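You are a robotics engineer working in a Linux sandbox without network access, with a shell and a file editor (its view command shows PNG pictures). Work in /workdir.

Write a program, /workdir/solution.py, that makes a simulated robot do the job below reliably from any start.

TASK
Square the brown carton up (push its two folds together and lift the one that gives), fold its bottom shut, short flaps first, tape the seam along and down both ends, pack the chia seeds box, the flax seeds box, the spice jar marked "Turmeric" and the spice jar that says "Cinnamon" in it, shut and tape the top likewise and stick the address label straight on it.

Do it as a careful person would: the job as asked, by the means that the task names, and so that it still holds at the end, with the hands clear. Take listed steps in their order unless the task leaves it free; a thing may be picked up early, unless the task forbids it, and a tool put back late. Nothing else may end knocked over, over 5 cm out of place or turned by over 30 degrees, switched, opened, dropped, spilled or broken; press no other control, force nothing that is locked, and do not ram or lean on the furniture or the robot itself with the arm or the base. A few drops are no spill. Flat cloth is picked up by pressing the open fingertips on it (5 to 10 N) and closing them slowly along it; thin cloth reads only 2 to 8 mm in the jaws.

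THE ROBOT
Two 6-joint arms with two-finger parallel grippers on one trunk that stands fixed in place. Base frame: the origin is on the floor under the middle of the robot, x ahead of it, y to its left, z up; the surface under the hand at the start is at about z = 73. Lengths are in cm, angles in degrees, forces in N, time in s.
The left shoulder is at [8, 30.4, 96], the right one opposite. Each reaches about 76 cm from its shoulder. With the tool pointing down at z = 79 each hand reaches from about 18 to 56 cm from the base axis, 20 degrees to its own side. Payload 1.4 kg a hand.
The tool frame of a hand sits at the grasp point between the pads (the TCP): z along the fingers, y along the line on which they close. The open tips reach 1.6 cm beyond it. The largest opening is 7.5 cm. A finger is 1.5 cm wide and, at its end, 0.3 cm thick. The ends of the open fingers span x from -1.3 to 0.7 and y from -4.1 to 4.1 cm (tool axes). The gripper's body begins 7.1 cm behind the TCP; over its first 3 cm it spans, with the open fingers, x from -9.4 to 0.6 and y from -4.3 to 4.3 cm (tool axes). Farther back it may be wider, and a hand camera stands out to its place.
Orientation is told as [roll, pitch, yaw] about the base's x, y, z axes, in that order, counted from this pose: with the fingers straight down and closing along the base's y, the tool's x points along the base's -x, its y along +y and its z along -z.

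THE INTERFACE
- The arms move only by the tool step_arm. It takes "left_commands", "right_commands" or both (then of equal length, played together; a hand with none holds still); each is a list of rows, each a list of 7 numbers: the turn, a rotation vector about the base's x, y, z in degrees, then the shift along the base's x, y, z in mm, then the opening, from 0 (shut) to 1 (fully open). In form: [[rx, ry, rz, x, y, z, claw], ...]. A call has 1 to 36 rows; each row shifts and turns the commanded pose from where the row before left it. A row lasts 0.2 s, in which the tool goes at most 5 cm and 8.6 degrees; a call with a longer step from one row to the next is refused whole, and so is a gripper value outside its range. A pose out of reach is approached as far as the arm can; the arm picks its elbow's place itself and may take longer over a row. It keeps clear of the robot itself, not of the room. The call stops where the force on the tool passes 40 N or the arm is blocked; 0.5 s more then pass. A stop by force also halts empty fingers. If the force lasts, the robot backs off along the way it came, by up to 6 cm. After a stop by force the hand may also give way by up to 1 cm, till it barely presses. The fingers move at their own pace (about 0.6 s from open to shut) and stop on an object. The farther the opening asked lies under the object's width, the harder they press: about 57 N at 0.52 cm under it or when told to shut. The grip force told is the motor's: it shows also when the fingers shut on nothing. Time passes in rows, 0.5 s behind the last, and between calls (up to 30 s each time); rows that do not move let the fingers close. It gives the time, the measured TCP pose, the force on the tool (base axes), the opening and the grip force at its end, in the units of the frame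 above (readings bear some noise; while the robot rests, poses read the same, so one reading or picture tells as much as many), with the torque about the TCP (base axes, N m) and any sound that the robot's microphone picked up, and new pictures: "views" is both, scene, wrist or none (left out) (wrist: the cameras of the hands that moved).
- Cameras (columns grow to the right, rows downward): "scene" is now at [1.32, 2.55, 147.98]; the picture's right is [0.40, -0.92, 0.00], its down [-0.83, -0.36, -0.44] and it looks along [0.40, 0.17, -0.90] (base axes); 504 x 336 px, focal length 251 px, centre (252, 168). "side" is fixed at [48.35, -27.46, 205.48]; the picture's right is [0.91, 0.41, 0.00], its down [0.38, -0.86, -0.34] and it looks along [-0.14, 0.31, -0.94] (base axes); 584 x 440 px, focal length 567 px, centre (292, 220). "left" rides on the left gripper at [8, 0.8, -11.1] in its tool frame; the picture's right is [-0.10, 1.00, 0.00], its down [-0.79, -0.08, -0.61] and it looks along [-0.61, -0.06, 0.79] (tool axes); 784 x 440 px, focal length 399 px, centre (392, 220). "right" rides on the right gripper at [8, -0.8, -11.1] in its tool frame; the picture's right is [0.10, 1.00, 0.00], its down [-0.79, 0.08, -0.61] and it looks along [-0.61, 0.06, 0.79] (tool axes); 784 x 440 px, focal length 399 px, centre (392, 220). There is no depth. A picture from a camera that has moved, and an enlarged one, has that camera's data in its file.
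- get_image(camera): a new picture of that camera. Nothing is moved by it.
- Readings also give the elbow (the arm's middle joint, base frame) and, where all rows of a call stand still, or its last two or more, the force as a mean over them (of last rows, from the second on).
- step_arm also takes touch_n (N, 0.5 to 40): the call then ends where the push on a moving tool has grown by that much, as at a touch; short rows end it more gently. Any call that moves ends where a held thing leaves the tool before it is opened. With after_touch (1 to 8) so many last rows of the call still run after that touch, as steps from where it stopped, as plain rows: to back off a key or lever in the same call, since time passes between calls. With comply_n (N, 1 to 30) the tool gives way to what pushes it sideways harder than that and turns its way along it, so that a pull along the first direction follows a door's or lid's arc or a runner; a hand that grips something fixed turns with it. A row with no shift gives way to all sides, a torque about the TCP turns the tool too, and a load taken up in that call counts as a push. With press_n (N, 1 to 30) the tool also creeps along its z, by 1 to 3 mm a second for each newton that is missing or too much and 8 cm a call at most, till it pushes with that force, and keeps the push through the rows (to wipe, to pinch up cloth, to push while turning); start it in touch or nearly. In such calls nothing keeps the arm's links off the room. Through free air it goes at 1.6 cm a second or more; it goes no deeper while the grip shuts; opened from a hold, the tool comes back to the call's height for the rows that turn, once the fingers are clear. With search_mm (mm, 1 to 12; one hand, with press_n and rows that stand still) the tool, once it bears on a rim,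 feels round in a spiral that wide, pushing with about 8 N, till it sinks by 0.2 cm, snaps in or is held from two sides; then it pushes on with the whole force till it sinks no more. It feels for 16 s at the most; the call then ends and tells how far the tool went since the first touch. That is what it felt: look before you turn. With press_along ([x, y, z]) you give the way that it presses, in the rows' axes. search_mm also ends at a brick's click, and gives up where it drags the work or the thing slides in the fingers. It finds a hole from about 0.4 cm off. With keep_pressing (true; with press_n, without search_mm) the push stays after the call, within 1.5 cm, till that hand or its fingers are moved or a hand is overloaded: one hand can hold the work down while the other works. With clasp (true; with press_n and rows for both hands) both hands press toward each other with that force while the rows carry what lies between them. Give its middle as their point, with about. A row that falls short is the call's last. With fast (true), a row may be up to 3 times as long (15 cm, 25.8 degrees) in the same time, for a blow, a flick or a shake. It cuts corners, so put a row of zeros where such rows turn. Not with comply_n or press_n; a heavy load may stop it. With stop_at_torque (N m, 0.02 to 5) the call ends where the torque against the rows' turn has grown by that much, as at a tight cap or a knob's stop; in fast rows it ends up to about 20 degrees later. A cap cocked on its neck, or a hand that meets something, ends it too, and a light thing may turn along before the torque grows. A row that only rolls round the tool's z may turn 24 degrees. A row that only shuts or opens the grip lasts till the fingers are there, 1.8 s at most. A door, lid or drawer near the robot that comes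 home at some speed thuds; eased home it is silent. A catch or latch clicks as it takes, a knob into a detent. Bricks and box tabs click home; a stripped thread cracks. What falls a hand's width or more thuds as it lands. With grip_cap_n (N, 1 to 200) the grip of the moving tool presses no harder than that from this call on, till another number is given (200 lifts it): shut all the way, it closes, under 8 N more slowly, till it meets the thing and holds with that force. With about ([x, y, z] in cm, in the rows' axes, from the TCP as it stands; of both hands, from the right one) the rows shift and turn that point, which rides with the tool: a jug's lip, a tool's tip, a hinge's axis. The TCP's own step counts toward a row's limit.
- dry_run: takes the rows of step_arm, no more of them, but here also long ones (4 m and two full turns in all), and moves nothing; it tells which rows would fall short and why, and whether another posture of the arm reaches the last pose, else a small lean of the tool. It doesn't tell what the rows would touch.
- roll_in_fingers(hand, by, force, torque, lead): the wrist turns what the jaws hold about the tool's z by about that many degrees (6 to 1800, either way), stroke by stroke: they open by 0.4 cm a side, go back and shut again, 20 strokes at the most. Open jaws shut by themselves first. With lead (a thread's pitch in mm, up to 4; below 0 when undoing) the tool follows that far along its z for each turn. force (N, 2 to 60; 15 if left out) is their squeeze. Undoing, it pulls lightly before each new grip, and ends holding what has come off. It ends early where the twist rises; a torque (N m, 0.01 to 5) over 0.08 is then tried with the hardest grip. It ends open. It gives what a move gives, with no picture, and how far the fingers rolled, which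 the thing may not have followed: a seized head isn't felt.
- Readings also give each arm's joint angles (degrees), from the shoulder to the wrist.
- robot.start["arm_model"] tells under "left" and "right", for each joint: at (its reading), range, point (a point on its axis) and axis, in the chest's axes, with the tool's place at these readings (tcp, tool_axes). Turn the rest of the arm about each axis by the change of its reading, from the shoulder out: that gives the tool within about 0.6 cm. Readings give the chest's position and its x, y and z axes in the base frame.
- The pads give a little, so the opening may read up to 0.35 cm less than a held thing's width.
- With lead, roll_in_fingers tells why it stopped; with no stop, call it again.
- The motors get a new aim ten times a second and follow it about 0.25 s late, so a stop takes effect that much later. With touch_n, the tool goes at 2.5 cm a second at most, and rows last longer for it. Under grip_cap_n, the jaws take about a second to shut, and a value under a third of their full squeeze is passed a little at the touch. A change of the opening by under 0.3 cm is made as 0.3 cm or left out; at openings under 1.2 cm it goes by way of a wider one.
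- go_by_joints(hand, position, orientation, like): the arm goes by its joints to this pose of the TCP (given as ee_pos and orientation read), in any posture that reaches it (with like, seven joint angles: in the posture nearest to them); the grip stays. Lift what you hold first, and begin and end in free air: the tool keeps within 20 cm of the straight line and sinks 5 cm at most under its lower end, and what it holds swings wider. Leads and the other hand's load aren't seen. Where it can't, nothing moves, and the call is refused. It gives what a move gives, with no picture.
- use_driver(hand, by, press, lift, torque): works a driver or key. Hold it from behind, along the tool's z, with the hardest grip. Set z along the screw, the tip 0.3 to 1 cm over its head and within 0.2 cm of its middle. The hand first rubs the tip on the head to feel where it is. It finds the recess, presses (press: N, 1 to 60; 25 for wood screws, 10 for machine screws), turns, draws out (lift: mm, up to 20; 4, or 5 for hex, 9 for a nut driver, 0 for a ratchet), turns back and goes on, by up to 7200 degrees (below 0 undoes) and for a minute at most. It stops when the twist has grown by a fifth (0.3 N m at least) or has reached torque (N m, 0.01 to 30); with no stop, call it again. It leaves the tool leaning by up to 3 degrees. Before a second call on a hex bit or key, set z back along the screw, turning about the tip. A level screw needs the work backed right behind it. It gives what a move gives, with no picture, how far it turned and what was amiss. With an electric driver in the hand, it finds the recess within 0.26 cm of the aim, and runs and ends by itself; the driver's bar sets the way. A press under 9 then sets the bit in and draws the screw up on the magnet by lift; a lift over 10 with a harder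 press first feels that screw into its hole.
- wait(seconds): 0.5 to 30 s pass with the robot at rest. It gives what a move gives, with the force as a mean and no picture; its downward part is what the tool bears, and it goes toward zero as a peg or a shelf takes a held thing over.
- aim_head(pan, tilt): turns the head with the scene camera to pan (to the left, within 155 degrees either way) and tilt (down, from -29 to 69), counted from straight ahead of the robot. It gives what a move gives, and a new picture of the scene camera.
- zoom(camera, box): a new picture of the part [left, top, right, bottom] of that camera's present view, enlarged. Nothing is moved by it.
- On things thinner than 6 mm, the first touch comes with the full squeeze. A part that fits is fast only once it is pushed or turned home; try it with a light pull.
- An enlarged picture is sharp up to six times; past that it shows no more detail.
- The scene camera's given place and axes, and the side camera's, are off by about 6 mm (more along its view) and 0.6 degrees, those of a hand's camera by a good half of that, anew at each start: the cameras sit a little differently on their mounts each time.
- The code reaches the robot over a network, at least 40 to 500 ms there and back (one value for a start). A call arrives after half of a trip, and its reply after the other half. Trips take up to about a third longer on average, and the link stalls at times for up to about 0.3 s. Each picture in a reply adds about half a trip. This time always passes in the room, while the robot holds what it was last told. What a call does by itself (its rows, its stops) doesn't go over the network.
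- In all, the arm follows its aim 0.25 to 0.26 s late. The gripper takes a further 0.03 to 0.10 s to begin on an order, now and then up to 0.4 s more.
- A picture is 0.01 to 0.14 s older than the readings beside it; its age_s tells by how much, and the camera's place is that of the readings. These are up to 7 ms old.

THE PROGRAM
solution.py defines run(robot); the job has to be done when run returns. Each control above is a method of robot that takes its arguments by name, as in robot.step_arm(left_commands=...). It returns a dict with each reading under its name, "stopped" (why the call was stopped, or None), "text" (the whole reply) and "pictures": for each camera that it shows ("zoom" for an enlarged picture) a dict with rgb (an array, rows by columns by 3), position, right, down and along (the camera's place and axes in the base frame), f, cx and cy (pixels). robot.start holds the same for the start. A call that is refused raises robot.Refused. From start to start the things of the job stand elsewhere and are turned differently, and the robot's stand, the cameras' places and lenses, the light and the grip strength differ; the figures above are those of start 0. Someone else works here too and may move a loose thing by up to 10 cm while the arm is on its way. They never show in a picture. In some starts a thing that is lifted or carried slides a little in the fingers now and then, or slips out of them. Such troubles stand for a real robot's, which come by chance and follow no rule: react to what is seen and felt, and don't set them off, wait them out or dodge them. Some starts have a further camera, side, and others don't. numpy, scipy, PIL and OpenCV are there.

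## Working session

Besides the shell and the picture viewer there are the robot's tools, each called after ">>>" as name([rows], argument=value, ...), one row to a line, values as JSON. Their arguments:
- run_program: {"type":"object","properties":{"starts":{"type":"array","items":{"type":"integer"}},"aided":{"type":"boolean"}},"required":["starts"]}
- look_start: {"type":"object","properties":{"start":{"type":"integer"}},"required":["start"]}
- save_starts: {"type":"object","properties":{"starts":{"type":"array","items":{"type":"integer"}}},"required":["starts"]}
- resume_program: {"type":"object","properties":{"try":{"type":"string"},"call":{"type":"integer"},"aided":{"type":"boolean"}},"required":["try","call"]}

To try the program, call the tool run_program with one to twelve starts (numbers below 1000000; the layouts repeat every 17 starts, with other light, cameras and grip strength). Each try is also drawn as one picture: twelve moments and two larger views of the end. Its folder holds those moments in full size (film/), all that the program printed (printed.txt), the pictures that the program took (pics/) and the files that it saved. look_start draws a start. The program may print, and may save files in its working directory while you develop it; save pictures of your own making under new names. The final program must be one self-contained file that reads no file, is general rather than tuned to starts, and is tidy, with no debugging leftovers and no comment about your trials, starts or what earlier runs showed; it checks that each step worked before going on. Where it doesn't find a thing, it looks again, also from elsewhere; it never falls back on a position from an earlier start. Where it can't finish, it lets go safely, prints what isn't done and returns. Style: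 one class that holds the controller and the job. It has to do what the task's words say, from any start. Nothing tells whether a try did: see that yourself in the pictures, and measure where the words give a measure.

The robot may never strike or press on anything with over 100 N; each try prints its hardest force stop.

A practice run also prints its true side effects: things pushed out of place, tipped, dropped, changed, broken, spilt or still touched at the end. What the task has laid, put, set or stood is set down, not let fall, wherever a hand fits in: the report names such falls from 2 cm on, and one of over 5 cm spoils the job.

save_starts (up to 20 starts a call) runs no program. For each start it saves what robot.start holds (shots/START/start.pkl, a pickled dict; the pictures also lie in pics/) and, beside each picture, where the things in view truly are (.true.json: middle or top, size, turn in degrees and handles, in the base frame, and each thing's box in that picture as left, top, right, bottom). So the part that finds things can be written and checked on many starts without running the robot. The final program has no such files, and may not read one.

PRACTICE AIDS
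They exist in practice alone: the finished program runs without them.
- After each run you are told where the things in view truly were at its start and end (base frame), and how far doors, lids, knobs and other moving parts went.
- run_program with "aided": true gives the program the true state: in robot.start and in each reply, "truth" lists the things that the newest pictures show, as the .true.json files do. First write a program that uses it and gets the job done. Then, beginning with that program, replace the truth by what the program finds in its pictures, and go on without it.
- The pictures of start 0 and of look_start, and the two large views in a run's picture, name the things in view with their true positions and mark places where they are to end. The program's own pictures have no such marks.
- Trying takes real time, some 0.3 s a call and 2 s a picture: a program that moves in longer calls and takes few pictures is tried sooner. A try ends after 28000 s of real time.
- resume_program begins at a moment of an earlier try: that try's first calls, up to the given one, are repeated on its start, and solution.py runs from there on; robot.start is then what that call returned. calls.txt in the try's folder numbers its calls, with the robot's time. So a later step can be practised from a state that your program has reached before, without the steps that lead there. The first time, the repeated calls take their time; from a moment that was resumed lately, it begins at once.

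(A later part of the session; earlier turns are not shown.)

```bash
cd /workdir && cat src/g_open.py src/h_carry.py src/i_fold.py
```

```text
    # ------------------------------------------------------------ squaring the carton up

    def floor_room(self, places, points):
        """How far points of something flat stay from trays and card, at each of its places (x, y, yaw)."""
        points = apply(standing(*np.moveaxis(places, -1, 0), TABLE + .5), points)
        return np.min([box_distance(points, (frame, half + 99 * Z)).min(-1)
                       for frame, half in self.solids['trays'] + self.solids['card']], 0)

    def align_carton(self):
        """Drags the flat carton to where there is room to open it, with its bottom flaps towards the robot."""
        u, v = grid(np.linspace(-1, 1, 11), np.linspace(-1, 1, 9))
        rim = np.column_stack([u * (LENGTH + WIDTH) / 2, v * (HEIGHT / 2 + FLAP), 0 * u])[np.maximum(abs(u), abs(v)) == 1]
        fingers = np.array([((LENGTH + WIDTH) / 2 + 2, side * 4.2, 0) for side in (1, -1)])

        def awkwardness(places):
            x, y, yaw = places.T
            room = self.floor_room(places, np.vstack([rim, fingers]))
            return (abs(x - 50) / 2 + abs(y + 20) / 8 + abs(wrap(yaw + 90)) / 8 + np.interp(room, (-9, .2, 1.5), (30, 1, 0))
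                    + 2 * np.maximum(self.table_edge + 12.8 - x, 0))

        places = np.column_stack(grid(np.arange(44, 55, 1.), np.arange(-32, -5, .5), np.arange(-98, -81, 4.)))
        goal = places[awkwardness(places).argmin()]
        for attempt in range(6):
            frame = self.carton['frame']
            here = np.r_[apply(frame, WIDTH / 2 * X)[:2], goal[2] + wrap(yaw_of(frame) - goal[2])]
            if np.diff(awkwardness(np.array([goal, here]))) < 1.6 + .5 * attempt:
                return
            share = np.linspace(0, 1, 13)[:, None]
            bends = np.column_stack(grid(np.arange(-6, 7, 1.5), np.arange(-6, 7, 1.5), [-20, 0, 20]))[:, None]
            ways = here + (goal - here) * share + bends * np.sin(np.pi * share)**.5
            room = np.minimum(self.floor_room(ways[:, 1:-1], rim), 1.5).mean(1)
            way = ways[np.argmax(room - np.linalg.norm(bends[:, 0] * (1, 1, .2), axis=1) / 40)]
            self.drag_carton(way[:max(2, np.cumprod(abs(way[:, 2] - here[2]) < 70).sum())])
            self.park()
            self.find_flat_carton(self.overview())
        raise Trouble('could not lay the carton straight')

    def drag_carton(self, places):
        """Slides the flat carton's middle through places (x, y, yaw) under a fingertip of each hand."""
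        places = np.concatenate([places[:1], places, places[-1:]])
        frames = standing(*places[:, :2].T, places[:, 2] - places[[0, -1], 2].mean(), TABLE + 2 * BOARD)
        roll, lean, slant = grid(np.arange(0, 360, 45), [15, 30], [0, .25, .5])
        ways, other = {}, ()
        for hand, side in SIDE.items():
            tips = apply(frames, 9.5 * side * Y)
            tips[[0, -1], 2] += 4
            grips = tool(np.column_stack([slant, -side * sin(lean), -cos(lean)]), X, np.zeros(3)) @ turn(Z, roll)
            ways[hand] = self.choose('drag the carton', hand, shift(tips) @ grips[:, None], self.obstacles(['carton', 'table']),
                                     (lean - 15) / 40 + slant, opening=0, other=other)
            other = self.along(hand, ways[hand], 0)
        for hand, way in ways.items():
            self.travel(hand, way[0], 0, hold=0)
        pushes = {}
        for hand, way in ways.items():
            heading = np.gradient(way[1:-1, :3, 3], axis=0)
            heading /= np.linalg.norm(heading, axis=1, keepdims=True) + .1
            pushes[hand] = [way[1], pushing(way[1], -5 * Z),
                            *(pushing(frame, 1.5 * ahead - 5 * Z) for frame, ahead in zip(way[2:-1], heading[1:])),
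                            pushing(way[-2], -5 * Z), way[-2], way[-1]]
        self.follow(pushes, step=1.3)
        self.carton = lying_carton(*apply(standing(*places[-1]), -WIDTH / 2 * X)[:2], places[-1, 2], 2)

    def fold_tip(self, carton, angle):
        """Where fingertips touch the lying carton's right wall, just under its upper fold, at a skew."""
        below = np.interp(angle, (36, 110), (.25, 1.5))
        return apply(carton['frame'], (LENGTH / 2 + .8 + WIDTH * cos(angle), WIDTH * (sin(angle) - .5) - BOARD - below, 0))

    def pin_poses(self, tips, leans):
        """Rows of poses in which the left fingertips come down on the lying carton's lowest flap from the robot's side."""
        e, up, near = self.carton['frame'][:3, :3].T
        slant, lean = grid([-.2, -.05, .1, .25, .4], leans)
        along = np.outer(slant, e) - np.outer(sin(lean), near) - np.outer(cos(lean), up)
        return tool(along[:, None], -e, np.array(tips)), abs(slant - .25) + abs(lean - leans[0]) / 15

    def fold_poses(self, tips):
        """Rows of poses in which the open right fingers push the lying carton's fold."""
        e, up, near = self.carton['frame'][:3, :3].T
        slant = np.array([-.3, -.15, .05, .2, .35])
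        return tool((np.outer(slant, e) - up)[:, None], -e, np.array(tips)), 2 * abs(slant - .05)

    def start_opening(self):
        """Holds the left fold's lower layer and pushes the right fold towards it, lifting it as it gives."""
        e, up, near = self.carton['frame'][:3, :3].T
        strip = apply(self.carton['frame'], (0, -WIDTH / 2 - BOARD, HEIGHT / 2 + FLAP))
        angles = (2, 6, 10, 15, 20, 28, 35, 42)
        tips = [self.fold_tip(self.carton, angle) for angle in angles]
        behind = tips[0] + .7 * e - .1 * up
        around = self.obstacles(['carton', 'table', 'trays'])
        ways, cost = self.pin_poses([strip + 4 * up, strip], [18])
        above, pin = self.choose('hold the flat carton', 'left', ways, around, cost, opening=0, other=())
        ways, cost = self.fold_poses([behind + 5 * up, behind, *tips, self.fold_tip(self.carton, 20) + 2 * e])
        way = self.choose('push the fold', 'right', ways, around, cost, opening=FULL_OPENING, other=self.along('left', pin, 0))
        self.travel('right', way[0], FULL_OPENING, hold=0)
        self.travel('left', above, 0, hold=0)
        pin = self.pin_strip(pin, near)
        self.move('right', way[1], step=1, hold=2)
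        self.move('right', *(pushing(frame, -6 * e) for frame in way[2:-1]), step=.5, hold=8)
        self.move('right', pushing(way[-3], -3 * e), way[-1], shift(5 * up) @ way[-1], step=1)
        self.move('left', pin, shift(2 * near + 2 * up) @ pin, step=1)
        self.carton['skew'] = 18

    def pin_strip(self, edge, outwards):
        """Steps the left fingertips off the upper layer on to the narrow strip of the lower one that stands out."""
        levels = []
        for offset in np.r_[-1.2, np.arange(-.45, 1.2, .14)]:
            frame = shift(offset * outwards) @ edge
            self.move('left', shift(1.8 * Z) @ frame, frame, step=.5)
            levels.append(self.fingertip('left')[2])
            self.note('probe', offset, (self.fingertip('left') - apply(edge, TIP * Z)) @ outwards, levels[-1] - TABLE)
            if levels[-1] < levels[0] - .25:
                self.move('left', pushing(shift(.2 * Z) @ frame, -12 * Z), hold=2)
                self.note('pinned', (self.fingertip('left') - apply(edge, TIP * Z)) @ outwards, self.fingertip('left')[2] - TABLE)
                return shift(.2 * Z) @ frame
            self.move('left', shift(1.8 * Z) @ frame, step=1, hold=0)
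        raise Trouble('did not feel the edge of the flat carton')

    def overbend(self):
        """Pushes the half open carton well past square, as its creases spring back."""
        carton = self.carton
        e, up, near = carton['frame'][:3, :3].T
        goods = [solid for name in THINGS for solid in self.solids[name]]
        for slide in np.arange(np.clip(carton['frame'][1, 3] + 16, 0, 5), 9, .5):
            bent = carton_panels(dict(carton, frame=shift(slide * e) @ carton['frame'], skew=135))
            points = np.concatenate([np.linspace(*edge, 15) for edge in outline(bent.values())[0]])
            if min(box_distance(points, solid).min() for solid in goods) > 1.2:
                break
        angles = np.linspace(carton['skew'], 134, 12)
        slides = np.interp(angles, (max(60, angles[0]), 115), (0, slide))[:, None] * e
        spot = apply(carton['frame'], (1, -WIDTH / 2, HEIGHT / 2 + FLAP - .9))
        around = self.obstacles(['carton', 'table', 'trays'])
        ways, cost = self.pin_poses([spot + 3.5 * near + 2.5 * up, spot + up, *(spot + slides)], [40, 36, 32])
        pin = self.choose('hold the carton down', 'left', ways, around, cost, opening=0, other=())
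        tips = [self.fold_tip(carton, angle) for angle in angles] + slides
        back = [self.fold_tip(carton, angle) + slides[-1] for angle in (115, 100, 85, 70)]
        ways, cost = self.fold_poses([tips[0] + 2.5 * e + 4 * up, tips[0] + 2.5 * e, *tips, *back, back[-1] + 5 * up])
        way = self.choose('push the fold', 'right', ways, around, cost, opening=FULL_OPENING, other=self.along('left', pin[-1], 0))
        self.travel('left', pin[0], 0, hold=0)
        self.travel('right', way[0], FULL_OPENING, hold=0)
        self.follow({'left': [pin[1], pin[2], pushing(pin[2], -12 * up)], 'right': [way[1]] * 3}, step=1)
        drag = 3.5 * np.minimum(np.linalg.norm(np.diff(slides, axis=0, prepend=0), axis=1) * 3, 1)
        pushes = [(cos(angle) * up * (angle > 90) - sin(angle) * e) * np.interp(angle, (100, 134), (3, 5.5)) for angle in angles]
        self.follow({'left': [pushing(frame, pull * e - 12 * up) for frame, pull in zip(pin[2:], drag)],
                     'right': [pushing(frame, push) for frame, push in zip(way[2:-5], pushes)]}, step=1)
        self.call('wait', seconds=12)
        self.move('right', *way[-5:], step=1.5)
        self.move('left', pin[-1], shift(slides[-1]) @ pin[0], step=1)
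        self.carton = dict(carton, frame=shift(slides[-1]) @ carton['frame'], skew=88)

    def square_up(self):
        """Opens the flat carton to a square tube that lies on its front wall."""
        for _ in range(9):
            if self.carton['skew'] < 9:
                self.align_carton()
                self.start_opening()
            else:
                self.overbend()
            self.measure_lying_carton()
            if self.carton['skew'] > 86:
                return
        if self.carton['skew'] < 78:
            raise Trouble('could not square the carton up')

    def measure_lying_carton(self):
        """Measures the lying carton, however far it has opened."""
        expected, fits = self.carton, []
        for skew in expected['skew'], 2, 20, 45, 70, 90:
            self.carton = dict(expected, skew=skew)
            fits.append((self.measure_carton(skew=8), self.carton))
            if fits[-1][0] > .3:
                break
        quality, self.carton = max(fits, key=lambda fit: fit[0])
        return quality

    # ------------------------------------------------------------ moving the carton between two fingertips

    def carry_carton(self, frames, axle, squeeze=6., bias=0.):
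        """Takes the carton through poses with a fingertip on each end wall, so that it is free to swing about them.

        axle is their middle in the carton's frame; bias sets them off in opposite senses to keep an open tube square.
        """
        frames = np.concatenate([frames[:1], frames[:1], frames, frames[-1:], frames[-1:]])
        gaps = np.r_[3.5, 2.2, np.full(len(frames) - 4, .25), 2.2, 3.5]
        lifts = np.r_[4, np.zeros(len(frames) - 2), 4]
        panels = moving_panels([dict(self.carton, frame=frame) for frame in frames])
        obstacles = self.obstacles(['carton']) + list(panels.values())
        yaws = np.unwrap(yaw_of(frames), period=360)
        lean, slant, roll, lag = grid([25, 38, 50, 62], [-.2, .15, .5], np.arange(0, 360, 30), [0, .4])
        ways, other = {}, ()
        for hand in ('left', 'right'):
            end = -SIDE[hand]
            points = axle + np.outer(end * (LENGTH / 2 + BOARD + gaps), X) + end * bias * Y
            tips = (frames[:, :3, :3] @ points[..., None])[..., 0] + frames[:, :3, 3] + np.outer(lifts, Z)
            along = np.column_stack([-end * sin(lean), slant, -cos(lean)])
            grips = tool(along, -Y, np.zeros(3)) @ turn(Z, roll)
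            headings = yaws - np.outer(lag, yaws - yaws[np.abs(wrap(yaws + 90)).argmin()])
            cost = abs(lean - 38) / 40 + abs(slant - .15) + abs(sin(roll)) / 3 + lag / 2
            ways[hand] = self.choose('take hold of the carton', hand, shift(tips) @ turn(Z, headings) @ grips[:, None],
                                     obstacles, cost, opening=0, tips=6, other=other)
            other = self.along(hand, ways[hand], 0)
        for hand, way in ways.items():
            self.travel(hand, way[0], 0, hold=0)
        pushes = {hand: [pushing(pose, SIDE[hand] * squeeze * frame[:3, 0]) for pose, frame in zip(way[2:-2], frames[2:-2])]
                  for hand, way in ways.items()}
        self.follow({hand: way[1:3] for hand, way in ways.items()}, step=.8)
        self.follow({hand: way[:1] for hand, way in pushes.items()}, hold=2)
        self.follow(pushes, step=1.2, hold=2)
        self.carton = dict(self.carton, frame=frames[-1])
        self.follow({hand: way[-3:] for hand, way in ways.items()}, step=1)

    def resting(self, frame, x, y):
        """The carton's pose, moved so that it rests on the table with its middle over x, y."""
        points = np.concatenate([corners(panel) for panel in carton_panels(dict(self.carton, frame=frame)).values()])
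        return shift((x - frame[0, 3], y - frame[1, 3], TABLE - points[:, 2].min())) @ frame

    def tumble_carton(self, place, **options):
        """Tips the carton a quarter turn away from the robot and sets it down at a place (x, y).

        Its ends change their names, so that the upper flaps are those that point at the robot.
        """
        start = self.carton['frame']
        panels = np.concatenate([corners(panel) for panel in carton_panels(self.carton).values()])
        ahead = np.cross(Z, start[:3, 0])
        reach, height = ((panels - start[:3, 3]) @ ahead).max(), start[2, 3] - TABLE
        level = turn(Z, wrap(-90 - yaw_of(start))) @ start
        x, y = place
        pivots = [min(start[0, 3] + reach, 55)] * 6 + [x - height] * 5
        tilts = [0, 10, 20, 30, 40, 50, 50, 60, 70, 80, 90]
        frames = [shift(-.3 * Z * (tilt > 0)) @ self.resting(turn(Y, tilt) @ level, pivot - reach * cos(tilt) + height * sin(tilt), y)
                  for pivot, tilt in zip(pivots, tilts)]
        frames = [start, shift(.5 * Z) @ start, shift(.5 * Z) @ frames[0], *frames[1:6],
                  shift(1.8 * Z) @ frames[5], shift(1.8 * Z) @ frames[6], *frames[6:]]
        self.carry_carton(np.array(frames), -3.5 * ahead @ start[:3, :3], **options)
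        opposite = [FAR, RIGHT, NEAR, LEFT]
        self.carton = {'frame': shift(.3 * Z) @ frames[-1] @ turn(X, 180), 'skew': 90,
                       'upper': self.carton['lower'][opposite], 'lower': self.carton['upper'][opposite]}

    # ------------------------------------------------------------ holding the carton by a flap

    def flap_grips(self, hand, wall, states, gap, aside=0., **options):
        """Rows of poses that take an upper flap between the fingers, go with it through states and leave it.

        The hand comes in so far aside of the flap's first place. Returns the rows, their rating and where they grip.
        """
        place, depth, lean, side = grid(np.arange(-7, 7.1, 1.75), [3.7, 4.5, 5.2], np.arange(-75, 76, 7.5), [1, -1])
        along = np.outer(sin(lean), X) - np.outer(cos(lean), Z)
        middle = np.column_stack([place, np.full(len(place), -BOARD / 2), depth])
        grips = tool(along, np.cross(np.outer(side, Y), along), middle + TIP * along)
        flap = box(np.eye(4), (-LENGTH / 2, -BOARD, -HEIGHT), (LENGTH / 2, 0, FLAP))
        free = (box_distance(apply(grips, HAND_BALLS[:, :3]), flap) - HAND_BALLS[:, 3]).min(1) > .4
        backs = np.arange(3, 14, .5)
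        drawn = apply(grips[:, None] @ shift(-backs[:, None] * Z), FINGER_BALLS[:, :2] @ np.array([X, Z]))
        back = backs[((box_distance(drawn, flap) - FINGER_BALLS[:, 2]).min(-1) < 1).sum(1).clip(0, len(backs) - 1)]
        states = [states[0], states[0], *states, states[-1], states[-1]]
        flaps = np.array([flap_frame(state, wall, state['upper'][wall]) for state in states])
        flaps[:2] = flaps[:2] @ shift(aside * Y)
        ways = flaps @ grips[free, None]
        ways[:, [0, -1]] = ways[:, [0, -1]] @ shift(-back[free, None, None] * Z)
        panels = [panel for name, panel in moving_panels(states).items() if name != ('upper', wall)]
        openings = np.r_[gap, gap, np.full(len(states) - 4, BOARD), 2, 2]
        rating = self.rate(hand, ways, self.obstacles(['carton']) + panels, opening=openings, tips=4, **options)
        return ways, rating, place[free], depth[free], lean[free]

    def take_flap(self, hand, way, gap):
        self.travel(hand, way[0], gap, hold=0)
        self.move(hand, way[1], step=1.2)
        self.move(hand, way[2], opening=0, step=.3, hold=5, grip_cap_n=25)
        if not .08 < self.width(hand) < .7:
            self.leave_flap(hand, way[1::-1], gap)
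            raise Trouble('did not get hold of the flap')

    def leave_flap(self, hand, way, gap=2.):
        self.move(hand, way[-2], step=1, hold=0)
        self.grip(hand, gap, hold=2)
        self.move(hand, way[-1], step=1.5, hold=0)

    def stand_up(self, x, y, yaw):
        """Lifts the lying carton by its uppermost near flap and stands it on its far end."""
        start = self.carton['frame']
        wall = FAR if start[2, 1] > 0 else NEAR
        twist = wrap(yaw - yaw_of(start))
        share = np.linspace(0, 1, 10)
        middles = start[:2, 3] + np.outer(share**2, (x, y) - start[:2, 3])
        frames = [shift(1.5 * Z) @ self.resting(turn(Z, twist * t**2) @ turn(start[:3, 0], -90 * t) @ start, *middle)
                  for t, middle in zip(share, middles)]
        states = [dict(self.carton, frame=frame) for frame in (*frames[1:], shift(-1.7 * Z) @ frames[-1])]
        for bend in (10, 15, 20):
            bent = dict(self.carton, upper=self.carton['upper'] - bend * np.eye(4)[wall])
            ways, rating, along, depth, _ = self.flap_grips('left', wall, [bent, *states], 3.4, 4.5 * sin(bend))
            if rating.max() > .3:
                break
        way = ways[self.best('stand the carton up', rating, abs(along) / 20 + depth / 5)]
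        self.take_flap('left', way, 3.4)
        self.move('left', *way[3:-2], step=1.5, hold=2)
        self.carton = dict(self.carton, frame=shift(.2 * Z) @ states[-1]['frame'])
        self.leave_flap('left', way)

    def free_place(self, x, y, yaw):
        """The place nearest to a wished one at which the carton stands clear of the trays and the table's edge."""
        u, v = grid(np.linspace(-1, 1, 7), np.linspace(-1, 1, 7))
        rim = np.column_stack([u * (LENGTH / 2 + BOARD), v * (WIDTH / 2 + BOARD), 0 * u])
        places = np.column_stack(grid(x + np.arange(-4, 12, .5), y + np.arange(-14, 10, .5), [yaw]))
        room = np.minimum(self.floor_room(places, rim), apply(standing(*places.T), rim)[..., 0].min(1) - self.table_edge)
        return places[np.argmin(np.linalg.norm(places[:, :2] - (x, y), axis=1) + 20 * np.maximum(2.2 - room, 0))]

    def place_carton(self, x, y, yaw):
        """Leads the standing carton to a place by one of its long flaps."""
        for attempt in range(5):
            start = self.carton['frame']
            gap, twist = np.array([x, y, start[2, 3]]) - start[:3, 3], wrap(yaw - yaw_of(start), 180)
            if np.linalg.norm(gap) < 1.3 + .4 * attempt and abs(twist) < 5 + 1.5 * attempt:
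                self.face_carton(yaw)
                return
            holds = []
            for share in 1, .6, .35:
                frames = [shift(t * gap) @ turn(Z, t * twist, start[:3, 3]) @ start for t in np.linspace(0, share, 6)]
                states = [dict(self.carton, frame=frame) for frame in frames]
                for hand, wall in itertools.product(SIDE, (NEAR, FAR)):
                    ways, rating, along, depth, _ = self.flap_grips(hand, wall, states, 2.6)
                    holds.append((np.minimum(rating, .6).max() + share / 3, hand, states, ways, rating, abs(along) / 20 + depth / 5))
                if max(hold[0] for hold in holds) > .6:
                    break
            _, hand, states, ways, rating, cost = max(holds, key=lambda hold: hold[0])
            way = ways[self.best('move the carton', rating, cost)]
            self.take_flap(hand, way, 2.6)
            self.move(hand, *shift(.3 * Z) @ way[3:-2], step=1, hold=2)
            self.carton = states[-1]
            self.leave_flap(hand, way)
            self.check_carton(flaps=8 * (self.carton['upper'] > 10))
        raise Trouble('could not bring the carton to its place')

    def face_carton(self, yaw):
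        """Names the standing carton's walls so that its yaw is near the given one."""
        carton = self.carton
        if abs(wrap(yaw_of(carton['frame']) - yaw)) > 90:
            middle = np.mean([frame[:3, 3] for frame in wall_frames(carton)], 0)
            self.carton = dict(carton, frame=turn(Z, 180, middle) @ carton['frame'],
                               upper=np.roll(carton['upper'], 2), lower=np.roll(carton['lower'], 2))

    # ------------------------------------------------------------ folding the flaps

    def with_flaps(self, angles, *walls):
        """The carton's states with these upper flaps at each of the angles."""
        chosen = np.isin(range(4), walls)
        return [dict(self.carton, upper=np.where(chosen, angle, self.carton['upper'])) for angle in angles]

    def fold_short_flaps(self, limit):
        """Pushes both short flaps in at once, so that the pushes cancel, as far as the limit allows."""
        first = self.carton['upper'][[RIGHT, LEFT]].min()
        pushed = np.linspace(first, limit, 10)
        angles = np.r_[first - 25, first - 25, pushed, np.linspace(limit, .55 * limit, 4)[1:], .55 * limit]
        lifts = np.r_[5, np.zeros(len(angles) - 2), 7]
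        panels = moving_panels(self.with_flaps(np.maximum(angles, first), RIGHT, LEFT))
        lean, slant, roll = grid([20, 28, 35, 45], [-.1, .15, .35], [0, 30, -30, 60, -60, 90, -90, 180])
        ways, pushes, other = {}, {}, ()
        for hand, wall in ('left', LEFT), ('right', RIGHT):
            flaps = flap_frame(self.carton, wall, angles)
            inwards = wall_frames(self.carton)[wall][:3, 1]
            along = np.outer(sin(lean), inwards) - np.outer(cos(lean), Z) + np.outer(slant, self.carton['frame'][:3, 1])
            tips = apply(flaps, (0, -.7, 5.3)) + np.outer(lifts, Z)
            grips = tool(along, -inwards, np.zeros(3)) @ turn(Z, roll)
            ways[hand] = self.choose('fold the short flaps', hand, shift(tips) @ grips[:, None],
                                     self.obstacles(['carton']) + list(panels.values()),
                                     abs(lean - 35) / 40 + abs(slant - .15) + abs(sin(roll)) / 2, opening=0, tips=8, other=other)
            other = self.along(hand, ways[hand], 0)
            forces = 4.5 * np.minimum((pushed - first) / 20, 1)[:, None] * flaps[2:12, :3, 1]
            pushes[hand] = [pushing(frame, force) for frame, force in zip(ways[hand][2:], forces)]
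        for hand, way in ways.items():
            self.travel(hand, way[0], 0, hold=0)
        self.follow({hand: way[1:2] for hand, way in ways.items()}, step=1.5)
        self.follow(pushes, step=.8)
        self.call('wait', seconds=8)
        self.follow({hand: way[12:] for hand, way in ways.items()}, step=1.5)
        self.carton, = self.with_flaps([.63 * limit], RIGHT, LEFT)

    def hold_short_flaps(self):
        """Presses both short flaps down with the open right fingers, on the near side of the seam. Returns the way out."""
        across, lean, side = grid([-1.6, -2.2, -2.8], [10, 16, 22, 28], [1, -1])
        grips = tool(np.outer(sin(lean), Y) - np.outer(cos(lean), Z), np.outer(side, Y), np.outer(across, Y))
        ways = carton_top(self.carton) @ shift(np.outer([9, 4, 2, -.6], Z)) @ grips[:, None]
        panels = carton_panels(self.with_flaps([120], RIGHT, LEFT)[0])
        way = self.choose('hold the short flaps', 'right', ways, self.obstacles(['carton']) + list(panels.values()),
                          abs(across + 2.8) + abs(lean - 22) / 20, opening=FULL_OPENING, tips=2, other=())
        self.park('left')
        self.travel('right', way[0], FULL_OPENING, hold=0)
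        self.move('right', way[1], way[2], pushing(way[3], -7 * Z), step=.8, hold=2)
        self.carton, = self.with_flaps([92], RIGHT, LEFT)
        return way[2::-1]

    def fold_long_flap(self, wall):
        """Takes a long flap by its left end and turns it down about its crease, on which the hand presses."""
        first = self.carton['upper'][wall]
        gap = 3.2 if first < 20 else 2.4
        states = [dict(state, upper=np.maximum(state['upper'], (-90, 105, -90, 105)))
                  for state in self.with_flaps(np.r_[np.linspace(first, 75, 6), 60, 45], wall)]
        ways, rating, along, depth, lean = self.flap_grips('left', wall, states, gap)
        rating = np.where((abs(along) > 5) & (along * lean < 0), rating + .3, -1)
        way = ways[self.best('fold a long flap', rating, abs(abs(lean) - 62) / 60 + depth / 4 - abs(along) / 10)]
        self.take_flap('left', way, gap)
        crease = flap_frame(self.carton, wall, 0)
        at = apply(np.linalg.inv(way[2]) @ crease, apply(np.linalg.inv(crease), way[2][:3, 3])[0] * X)
        turns = [pushing(frame, -down * Z, at, -torque * crease[:3, 0])
                 for frame, down, torque in zip(way[2:], [6] * 6 + [3, 0], [0] + [35] * 5 + [15, 0])]
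        self.move('left', *turns[:6])
        self.call('wait', seconds=6)
        self.move('left', *turns[6:])
        self.carton, = self.with_flaps([42], wall)
        self.leave_flap('left', way)

    def shut_short_flaps(self):
        """Folds both short flaps until they stay bent in far enough for the long ones to go over them."""
        for _ in range(3):
            if self.carton['upper'][[RIGHT, LEFT]].min() > 48:
                return
            if abs(wrap(yaw_of(self.carton['frame']) + 87, 180)) > 22:
                self.place_carton(*self.free_place(*FOLDING_PLACE))
            self.face_carton(-90)
            self.fold_short_flaps(102)
            self.check_carton(flaps=(3, 12, 3, 12))
        raise Trouble('the short flaps do not stay in')

    def shut_long_flaps(self):
        """Turns the carton for taping and folds the long flaps over the short ones."""
        self.place_carton(*self.free_place(*TAPING_PLACE))
        for _ in range(5):
            upper = self.carton['upper']
            if upper[[NEAR, FAR]].min() > 25 and upper[[RIGHT, LEFT]].min() > 70:
                return
            if upper[FAR] <= 25 or upper[[RIGHT, LEFT]].min() <= 70:
                way_out = self.hold_short_flaps()
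                self.fold_long_flap(FAR)
                self.move('right', *way_out)
                self.check_carton(flaps=(3, 8, 12, 8))
            else:
                self.fold_long_flap(NEAR)
                self.check_carton(flaps=(12, 3, 5, 3))
        raise Trouble('the long flaps do not stay in')
```

```bash
cd /workdir && cat src/k_pack.py src/l_label.py dev/wrap.py dev/all.py S.py
```

```text
    # ------------------------------------------------------------ packing

    def hand_picture(self, hand):
        """A picture from a hand's camera that knows where it was truly taken and what hides things in it."""
        picture = self.call('get_image', camera=hand)['pictures'][hand]
        frame = self.hand_pose(hand)
        centres, radii = hand_balls(self.width(hand))
        eye = frame @ self.mount_error[hand] @ np.linalg.inv(self.read_pose(hand)) @ camera_pose(picture)
        return dict(seen_from(picture, eye), balls=(apply(frame, centres[:30]), radii[:30] + .25))

    def check_thing(self, name, hand):
        """Looks at a thing with the head and with a hand close to it. Returns the shift from where it was thought to be."""
        known, model = self.things[name], self.model_of(name, self.things[name])
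        others = self.obstacles([name, 'table', 'trays', 'robot', 'room'])
        pictures = [dict(picture, solids=others) for picture in (self.hand_picture(hand), self.look(corners(self.solids[name][0])))]
        values, quality = fit_model(pictures, model, known, (.6, .6, 4), (.4, .2, .1, .05))
        seen = sum(edge_points(picture, model, known, .05)[2] for picture in pictures)
        self.note('check', values - known, quality, seen)
        if seen > 12 and quality < .2 * seen / (seen + 10):
            raise Trouble(f'the {name} is no longer where it was')
        return np.r_[(values - known)[:2], 0] * (seen > 12)

    def goods_plan(self, hand, name, lean, offset, lowered, obstacles, cost):
        """How a hand takes one of the goods with a grip and lowers it through one of some rows of poses."""
        jar = name in JARS
        fingers = -sin(lean) * X - cos(lean) * Z
        grip = tool(fingers, X, offset * X + (GOODS_HEIGHT - 1) * Z + .9 * fingers)
        frames = self.place_of(name) @ turn(Z, np.arange(0, 360, 15 if jar else 180))
        takes = shift(np.outer([7, 4.4, 0], Z)) @ (frames @ grip)[:, None]
        taking = self.rate(hand, takes, self.obstacles([name]), opening=6.2, other=())
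        self.load[hand] = goods_load(jar, grip)
        lowering = self.rate(hand, lowered @ grip, obstacles, opening=4.6, other=())
        self.load[hand] = None
        first = np.argmax(taking - abs(self.solve(hand, takes[:, -1])[0][:, 5]) / 500)
        last = np.argmax(lowering - cost)
        return {'rating': min(taking[first], lowering[last]), 'hand': hand, 'grip': grip, 'take': takes[first],
                'lowering': lowering[last], 'lowered': lowered[last], 'cost': abs(lean - 15) / 200 + offset / 10 + cost[last]}

    def packing_plans(self, name):
        """Ways to stand one of the goods in its place in the carton. Over the flaps it may be tilted for more reach."""
        jar = name in JARS
        heading, inset, tilt = grid([-90, -80, -102, -115] if jar else [-90], [0, .25], [0, 15, 28, 40])
        along, across = PLACES[name]
        places = carton_top(self.carton) @ standing(along - np.sign(along) * inset, across, heading, -HEIGHT)
        lifts, shares = np.array([HEIGHT + FLAP + 1.2, 13, 9, 5, 2.5, 0]), np.array([1, .85, .65, .45, .28, .12])
        obstacles = self.obstacles(['table', name] + [('lower', wall) for wall in range(4)])
        plans = []
        for hand, side in SIDE.items():
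            axis = np.cross(unit((places[0, :3, 3] - (6, 30 * side, 0)) * (1, 1, 0)), Z)
            lowered = (shift(np.outer(lifts, Z) + places[:, None, :3, 3]) @ turn(axis, np.outer(tilt, shares), 6.5 * Z)
                       @ pose(places[:, None, :3, :3]))
            plans += [self.goods_plan(hand, name, lean, offset, lowered, obstacles, tilt / 500 + inset / 2)
                      for lean, offset in zip(*grid(np.arange(0, 41, 5), [0] if jar else [1.6, 2]))]
        return plans

    def nearing_plans(self, name, packer):
        """Ways to stand one of the goods on a free spot from which a hand can pack it."""
        x, y = grid(np.arange(self.table_edge + 4, 60, 1.), np.arange(-25, 45, 1.))
        points = np.column_stack([x, y, 0 * x + TABLE + 5])
        tray, half = self.solids['trays'][0]
        off_rim = abs(box_distance(points, (tray, half + 99 * Z)))
        room = np.min([box_distance(points, solid) for solid in self.obstacles(['table', 'trays', 'robot', name])], 0)
        offsets = points - (6, 30 * SIDE[packer], 0)
        radius, heading = np.hypot(*offsets.T[:2]), np.degrees(np.arctan2(offsets[:, 1], offsets[:, 0]))
        in_carton = np.linalg.norm(points - self.carton['frame'][:3, 3], axis=1) < 15
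        cost = np.maximum(radius - 38, 30 - radius) + 9 * (np.maximum(6 - room, 0) + np.maximum(4 - off_rim, 0) + 9 * in_carton)
        index, twist = grid(np.argsort(cost + np.hypot(x - self.things[name][0], y - self.things[name][1]) / 3)[:36:3],
                            np.arange(0, 360, 15) if name in JARS else [0, 180, 15, 195, -15, 165])
        frames = standing(x[index], y[index], heading[index] + twist, self.floor_at(x[index], y[index]))
        obstacles = self.obstacles(['table', 'trays', name])
        return [self.goods_plan(hand, name, lean, 0, shift(np.outer([8, 2.5, 0], Z)) @ frames[:, None], obstacles, cost[index] / 50)
                for hand in SIDE for lean in range(-45, 46, 15)]

    def pack(self, name):
        """Takes one of the goods and stands it in the carton, by way of a handier spot if need be."""
        for attempt in range(2):
            plans = self.packing_plans(name)
            direct = attempt or max(plan['rating'] for plan in plans) > .15
            if not direct:
                plans = self.nearing_plans(name, max(plans, key=lambda plan: plan['lowering'])['hand'])
            plan = self.best_plan('pack the ' + name, plans)
            self.note(name, direct, plan['hand'], plan['rating'], plan['grip'][:3, 2], plan['lowered'][-1, :3, 3])
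            self.carry_goods(name, plan['hand'], plan['grip'], plan['take'], plan['lowered'])
            if direct:
                self.packed[name], self.solids[name] = np.linalg.inv(self.carton['frame']) @ plan['lowered'][-1], []
                self.park(plan['hand'])
                self.check_carton(skew=0, flaps=3)
                return

    def carry_goods(self, name, hand, grip, take, lowered):
        jar, way = name in JARS, lowered @ grip
        self.park(OTHER[hand])
        self.travel(hand, take[1], 6.2, hold=2)
        take = shift(self.check_thing(name, hand)) @ take
        self.steer(hand, [take[1], take[2]])
        self.grip(hand, 0, hold=7, grip_cap_n=20 if jar else 10)
        self.note('width', self.width(hand), self.fingertip(hand) - apply(take[2], TIP * Z))
        if not 3.1 < self.width(hand) < 4.4:
            raise Trouble('did not get hold of the ' + name)
        self.load[hand], self.solids[name] = dict(goods_load(jar, grip), name=name, taken=take[2]), []
        self.move(hand, take[0], step=1.2, hold=0)
        self.travel(hand, way[0], hold=1)
        correction = self.steer(hand, [*way[1:-1], shift(.9 * Z) @ way[-1]], step=1.2)
        self.move(hand, shift(-.2 * Z) @ way[-1] @ correction, step=.5, hold=2)
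        self.note('down', self.fingertip(hand) - apply(way[-1], TIP * Z))
        self.load[hand], self.solids[name] = None, [goods_solid(jar, lowered[-1])]
        self.things[name] = np.r_[lowered[-1, :2, 3], yaw_of(lowered[-1])]
        self.move(hand, way[-1] @ correction, opening=self.width(hand) + 1, hold=3)
        self.move(hand, *way[-2::-1][:4], hold=0)

    # ------------------------------------------------------------ the label

    @staticmethod
    def laying_way(label, grip):
        """Poses in which a hand brings the label down to a pose, and then draws out from under it."""
        down, end = label @ grip, label[..., :3, 0] * (1, 1, 0)
        return np.stack([shift(3 * Z) @ down, down, shift(2.5 * end) @ down @ shift(-Z),
                         shift(3 * end + 3 * Z) @ down @ shift(-2 * Z)], -3)

    def label_plans(self, hand):
        """Ways in which a hand pinches the label's free end, peels it off and lays it along the seam."""
        heading, side, aside = grid(np.arange(-90, 91, 15), [1, -1], [-1.9, 0, 1.9])
        level = -np.column_stack([cos(heading), sin(heading), 0 * heading])
        pads = np.column_stack([3.65 + 0 * aside, aside, 0 * aside])
        deep = np.minimum(.85 / (cos(heading) + 1e-9), (2.9 - aside * np.sign(heading)) / (abs(sin(heading)) + 1e-9)) < 1.75
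        level, pads, side = level[deep], pads[deep], side[deep]
        grips = tool(level, side[:, None] * np.cross(Z, level), pads + .7 * level)
        label = self.place_of('label') @ shift(FEEDER_HEIGHT * Z)
        nose = -LABEL_SIZE[0] / 2 * X
        peeled = label @ shift(np.outer([0, 0, 0, 4], Z)) @ turn(Y, [0, -12, -25, -25], nose)
        along, across, tilt = grid([-3, -1.5, 0, 1.5, 3], [3.1, -3.1], [10, 15, 20, 27])
        places = carton_top(self.carton) @ standing(along, across, 90 + 90 * SIDE[hand], 0)
        laid = places @ turn(Y, -tilt, nose)
        laying = np.array([self.rate(hand, self.laying_way(laid, grip), self.obstacles(), opening=1.2, tips=2, other=())
                           for grip in grips])
        laying_cost = tilt / 60 + abs(along) / 15
        plans = []
        for grip, ahead, pad, rating in zip(grips, level, pads, laying):
            last = np.argmax(np.minimum(rating, .7) - laying_cost)
            for pitch in 0, 10, 20, 30:
                pitched = shift(pad) @ turn(np.cross(Z, ahead), pitch) @ shift(-pad) @ grip
                take = np.concatenate([label @ shift(np.outer([-4, -2], ahead)) @ pitched, peeled @ pitched])
                taking, = self.rate(hand, take[None], self.obstacles(), opening=np.r_[2.2, 2.2, 2.2, 0, 0, 0], tips=4, other=())
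                plans.append({'rating': min(taking, rating[last], .7), 'hand': hand, 'grip': grip, 'take': take, 'place': places[last],
                              'laid': laid[last], 'cost': laying_cost[last] + pitch / 60 + (1 + ahead[0]) / 5 + abs(pad[1]) / 20
                              - SIDE[hand] / 8})
        return plans

    def peel_label(self, plan):
        hand = plan['hand']
        self.park(OTHER[hand])
        self.travel(hand, plan['take'][0], 2.2, hold=2)
        take = shift(self.check_thing('label', hand)) @ plan['take']
        take = take @ self.steer(hand, take[:3])
        self.move(hand, take[2], opening=0, hold=6, grip_cap_n=200)
        self.move(hand, *take[3:], step=.5)
        self.load[hand] = label_load(plan['grip'])

    def measure_label(self, hand):
        """Corrects how the label sits in the fingers, from the head's view of it. Returns how well it fits."""
        frame = self.hand_pose(hand) @ self.load[hand]['frame']
        picture = self.look(corners(slab(frame, (14, 11), 1)), 5)
        values, quality = fit_best([picture], lambda v: label_model(frame @ standing(*v[:3], 0), v[3]),
                                   [(0, 0, yaw, 1) for yaw in (0, -12, 12)], (.4, .4, 5, .5), keep=2, blurs=(.5, .25, .12, .06))
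        self.note('label', values, quality)
        if quality < .2:
            raise Trouble('the label is not in the fingers')
        if (abs(values[:3]) > (.5, .5, 2.5)).any():
            self.load[hand] = label_load(np.linalg.inv(self.load[hand]['frame'] @ standing(*values[:3], 0)))

    def dabs(self, hand, label, spots, opening, other=None):
        """Poses in which the fingertips, side by side across a lying label, stand over spots of it and on them."""
        lean, slant, side = grid([0, 15, 30, 45], [-.4, 0, .4] if opening == 0 else [0], [1, -1])
        along = np.outer(sin(lean), X) + np.outer(slant, Y) - np.outer(cos(lean), Z)
        tips = np.array([(x, y, z) for x, y in spots for z in (2.5, 0)])
        ways = label @ shift(tips) @ tool(along, np.outer(side, X), np.zeros(3))[:, None]
        way = self.choose('press the label on', hand, ways, self.obstacles(), abs(lean - 15) / 60 + abs(slant),
                          opening=opening, tips=4, other=other)
        return way.reshape(-1, 2, 4, 4)

    def lay_label(self, plan):
        """Sets the held label's nose on the carton, holds it down there and draws the pinching fingers out."""
        hand, presser = plan['hand'], OTHER[plan['hand']]
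        self.travel(hand, self.laying_way(plan['laid'], plan['grip'])[0], hold=2)
        self.measure_label(hand)
        above, down, out, away = self.laying_way(plan['laid'], np.linalg.inv(self.load[hand]['frame']))
        (over, on), = self.dabs(presser, plan['place'], [(-3.4, 0)], 3.2, self.along(hand, down))
        correction = self.steer(hand, [above, (above + down) / 2])
        self.move(hand, down @ correction, step=.4, hold=2)
        self.load[hand] = None
        self.travel(presser, shift(2 * Z) @ over, 3.2, hold=0)
        self.move(presser, over, on, pushing(on, -8 * Z), step=1, hold=2)
        self.grip(hand, 1.2)
        self.move(hand, out @ correction, away, step=.5)
        self.move(presser, on, over)

    def press_label(self, hand, label):
        """Dabs the lying label down from its nose to its end."""
        places = np.linspace(-3.7, 3.7, 6)
        for opening in 3.8, 0:
            way = self.dabs(hand, label, [(x, 0) for x in places], opening)
            self.travel(hand, way[0, 0], opening, hold=0)
            self.move(hand, *[waypoint for over, on in way for waypoint in (over, on, pushing(on, -7 * Z), on, over)], step=1.3)

    def find_stuck_label(self, expected):
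        """Where the label lies on the carton."""
        picture = self.look(corners(slab(expected, (18, 14), 1)), 5)
        values, quality = fit_best([picture], lambda v: label_model(expected @ standing(*v, -.3)),
                                   [(0, 0, yaw) for yaw in (0, -10, 10)], (.8, .8, 5), keep=2)
        self.note('stuck', values, quality)
        if quality < .3:
            raise Trouble('the label is not on the carton')
        return expected @ standing(*values, 0)

    def stick_label(self):
        """Takes the label from its feeder and sticks it on the carton's top, along the seam."""
        if not self.label_plan or not self.label_plan['peeled']:
            self.label_plan = dict(self.best_plan('stick the label on', self.label_plans('left') + self.label_plans('right')), peeled=False)
            self.peel_label(self.label_plan)
            self.label_plan['peeled'] = True
        hand = self.label_plan['hand']
        if self.load[hand]:
            self.lay_label(self.label_plan)
        self.park()
        self.press_label(OTHER[hand], self.find_stuck_label(self.label_plan['place']))
        self.park()
        twist = wrap(yaw_of(self.find_stuck_label(self.label_plan['place'])) - yaw_of(self.carton['frame']), 180)
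        self.note('twist', twist)
        if abs(twist) > 10:
            raise Trouble('the label sits askew')
import pickle, base64, zlib, time, traceback
np.set_printoptions(precision=2, suppress=True, linewidth=170)
def pack(o):
    if isinstance(o, dict):
        return {k: (('png', cv2.imencode('.png', v)[1].tobytes()) if k == 'rgb' else pack(v)) for k, v in o.items()}
    return type(o)(pack(v) for v in o) if isinstance(o, (list, tuple)) else o
def unpack(o):
    if isinstance(o, dict):
        return {k: (cv2.imdecode(np.frombuffer(v[1], np.uint8), 1) if k == 'rgb' else unpack(v)) for k, v in o.items()}
    return type(o)(unpack(v) for v in o) if isinstance(o, (list, tuple)) else o
def keep(name, o): pickle.dump(pack(o), open(name + '.pkl', 'wb'))
def fetch(name): return unpack(pickle.load(open(name, 'rb')))
class Dev(CartonPacker):
    def __init__(s, robot):
        super().__init__(robot); s.n = 0; s.truth = robot.start.get('truth', []); s.t0 = time.time()
        if STATE:
            d = unpack(pickle.loads(base64.b64decode(STATE))); [d.pop(k, None) for k in ('reading', 'verbose', 'first', 'last')]; s.__dict__.update(d); s.solids.setdefault('unknown', [])
    def call(s, name, **a):
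        r = super().call(name, **a); s.n += 1
        if 'truth' in r: s.truth = r['truth']
        if name == 'step_arm' and (r['stopped'] or 'out of reach' in r['text']):
            print(f'[{s.n}] STOP', [l for l in r['text'].splitlines() if not l.startswith(('left_', 'right_', 'clock', 'chest', 'head'))])
            for h in SIDE:
                if h + '_commands' in a:
                    print('  ', h, 'now', r[h + '_joint angles'], 'F', r[h + '_contact_force'])
                    if s.verbose: print(np.c_[np.arange(1, len(s.sent[h]) + 1), inverse(h, s.sent[h])[0], inverse(h, s.sent[h])[1]].round(0))
        return r
    verbose = False
    def send(s, targets, options):
        s.sent = targets; return super().send(targets, options)
    def state(s):
        d = {k: v for k, v in s.__dict__.items() if k not in ('robot', 'truth', 't0', 'last_rate', 'sent') and not callable(v)}
        d['reading'] = {k: v for k, v in s.reading.items() if k not in ('pictures', 'truth')}
        if d['head']: d['head'] = dict(d['head'], rgb=0 * d['head']['rgb'])
        return d
    def mark(s, tag):
        keep(f'st_{s.n:04d}_{tag}', s.state()); print(f"[{s.n}] {tag} t={s.reading['clock']:.0f} real={time.time()-s.t0:.0f} cpu={time.process_time():.0f}")
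    def true(s, name): return [t for t in s.truth if t['name'] == name]
    def tell(s, tag='', look=True):
        if look: s.call('get_image', camera='scene')
        print(f'[{s.n}]', tag, ' '.join((t['name'][13:].replace('bottom','B').replace('top','T').replace(' flap','').replace(' wall','W').replace(' ','')+'=%.0f'%t['now'] if 'now' in t else f"C={t['centre']} yaw {t['yaw']} tilt {t['tilt']}") for t in sorted(s.truth,key=lambda t:t['name']) if t['name'].startswith('brown') and 'inside' not in t['name'] and ('now' not in t or abs(t['now'])>1.5) and not t['name'].endswith(('back wall','left wall'))))
    def note(s, *a):
        if a[0] not in ('steer', 'probe', 'touch') or s.verbose: print('  ', *[('%.2f' % x if isinstance(x, float) else x) for x in a])
    def mine(s, tag='', q=0):
        c = s.carton; f = c['frame']
        print(f"  {tag} q={q:.2f} at {f[:3,3].round(1)} yaw {yaw_of(f):.1f} skew {c['skew']:.0f} up {c['upper'].round()}", end=' '); s.tell()
    def best(s, what, rating, cost=0):
        try: k = super().best(what, rating, cost)
        except Trouble:
            if len(rating) == len(s.last_rate[-1]): s.why(2)
            raise
        if (s.verbose or rating[k] < -.05) and len(rating) == len(s.last_rate[-1]): print('  ' + what, f'ok {(rating>0).sum()}/{len(rating)}', end=''); s.why(pick=[k])
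        return k
    def measure_carton(s, *a, **k):
        q = super().measure_carton(*a, **k)
        if k.get('picture') is None: s.mine('m', q)
        return q
    def find_carton(s, *a):
        q = super().find_carton(*a); s.mine('SEARCH', q); return q
    first, last = 0, 99
    def steps(s):
        def wrapped(i, name, step):
            def go():
                try: step()
                except Trouble as e:
                    print(f'[{s.n}] in', [f.name for f in traceback.extract_tb(e.__traceback__)[1:] if f.name != '<lambda>']); raise
                s.mark('%02d' % i + ''.join(w[:4] for w in name.split() if w not in ('the', 'carton')))
            return name, go
        return [wrapped(i, *st) for i, st in enumerate(super().steps()) if s.first <= i <= s.last]
    def snap(s, scale=3):
        s.photo(s.carton['frame'][None, :3, 3], scale)
    def rate(s, hand, candidates, obstacles, **options):
        r = super().rate(hand, candidates, obstacles, **options); s.last_rate = hand, candidates, obstacles, options, r; return r
    def why(s, count=3, pick=None):
        hand, C, obstacles, options, r = s.last_rate
        for k in (np.argsort(-r)[:count] if pick is None else pick):
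            a, m = s.solve(hand, C[k]); room = s.clearance(hand, a, obstacles, **options); i = room.argmin(); t = 2 * options.get('tips', 0)
            c, rad = s.balls(hand, a, options.get('opening')); d = np.array([(box_distance(c, o) - rad)[i, t:-2] for o in obstacles]); j, ball = np.unravel_index(d.argmin(), d.shape)
            f = obstacles[j][0]; f = f[i] if f.ndim == 3 else f
            print(f'  why {hand} #{k} {r[k]:.2f}: margin {m.min():.0f}@{m.argmin()} q={a[m.argmin()].round()} jump {abs(np.diff(a,axis=0)).max(initial=0):.0f} room {room.min():.1f}@{i} (solid {d.min():.1f} ball {ball+t}/{len(rad)} at {c[i,ball+t].round()} box {f[:3,3].round()} {obstacles[j][1].round(1)}) z={C[k][i][:3,2]} x={C[k][i][:3,0]}')
def peek(b, hand, target, direction, dist=20, **o):
    """dev: points the hand camera at target from a direction"""
    n = 3000; R = np.random.default_rng(1)
    d = unit(unit(direction) + R.normal(0, .15, (n, 3))); eye = target + d * dist
    cam = tool(-d, R.normal(size=(n, 3)), eye - TIP * d)
    F = cam @ turn(Y, 25) @ shift((-8, 0, 11.1))
    r = b.rate(hand, F[:, None], b.obstacles())
    k = np.argmax(np.minimum(r, .8) + d @ unit(direction) * 5 - abs(b.solve(hand, F)[0] - b.aimed_angles(hand)).max(1) / 900)
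    return b.travel(hand, F[k], hold=2, views='wrist')['pictures'][hand]
def run(robot):
    import sys
    out = sys.stdout; sys.stdout = open('log.txt', 'w', buffering=1)
    b = Dev(robot)
    try: b.do_job(); b.park(); keep('end', b.look(carton_top(b.carton)[None, :3, 3], 5))
    except Exception: traceback.print_exc(file=sys.stdout)
    sys.stdout = out; L = open('log.txt').read().splitlines()
    print(*[l[:110] for l in L if 'TROUBLE' in l][:4], L[-1][:110], sep='\n')
"""from S import * : the program's code for offline work"""
import glob as _g, sys as _s
_src=''.join(open(f).read() for f in sorted(_g.glob('/workdir/src/[a-y]_*.py')))+'\n\nSTATE=None\n'+open('/workdir/dev/wrap.py').read()
open('/tmp/S_src.py','w').write(_src)
exec(compile(_src,'/tmp/S_src.py','exec'))
import glob, json, os, sys
from PIL import Image
def loadpic(f):
    d=json.load(open(f.replace('.png','.json')))
    d={k:(np.array(v) if isinstance(v,list) else v) for k,v in d.items()}
    d['rgb']=np.array(Image.open(f).convert('RGB')); return d
def sheet(ims,cols,scale=1,out='/workdir/view/a.png'):
    ims=[cv2.resize(i,None,fx=scale,fy=scale,interpolation=cv2.INTER_AREA if scale<1 else cv2.INTER_CUBIC) for i in ims]
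    ims=[i if i.ndim==3 else np.dstack([i]*3) for i in ims]
    h=max(i.shape[0] for i in ims); w=max(i.shape[1] for i in ims); rows=-(-len(ims)//cols)
    M=np.zeros((h*rows,w*cols,3),np.uint8)
    for k,i in enumerate(ims): M[k//cols*h:k//cols*h+i.shape[0],k%cols*w:k%cols*w+i.shape[1]]=i
    Image.fromarray(M).save(out)
def label(im,t): 
    im=np.ascontiguousarray(im); cv2.putText(im,str(t),(3,22),0,.8,(0,0,0),4); cv2.putText(im,str(t),(3,22),0,.8,(255,255,0),2); return im
if os.path.exists('/workdir/view/a.png'): os.remove('/workdir/view/a.png')
def truth(s):
    T={}
    for f in glob.glob(f'/workdir/shots/{s%17}/pics/*.true.json'):
        for t in json.load(open(f))['things']:
            if t not in T.setdefault(t['name'],[]) and all(t.get('centre')!=u.get('centre') for u in T[t['name']]): T[t['name']].append(t)
    return T
def latest(s,name): return fetch(sorted(glob.glob(f'/workdir/runs/*_start{s}/{name}.pkl'))[-1])
def draw(pic,model,values,im=None,col=(0,255,255),crop=3):
    im=pic['rgb'].copy() if im is None else im; edges,solids=model(np.array(values,float))
    P=np.concatenate([np.linspace(a,b,max(2,int(np.linalg.norm(b-a)/.45))) for a,b in edges])
    P=P[~hidden(pic['position'],P,solids+pic.get('solids',[]),pic.get('balls'))]; uv=project(pic,P)
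    for u,v in uv:
        if 0<=u<im.shape[1]-1 and 0<=v<im.shape[0]-1: im[int(round(v)),int(round(u))]=col; 
    if crop is None: return im
    m=crop*pic['f']/80; lo=np.maximum(uv.min(0)-m,0).astype(int); hi=(uv.max(0)+m).astype(int)
    return im[lo[1]:hi[1],lo[0]:hi[0]]
class Still:
    def __init__(s,start): s.start=pickle.load(open(f'/workdir/shots/{start%17}/start.pkl','rb'))
```

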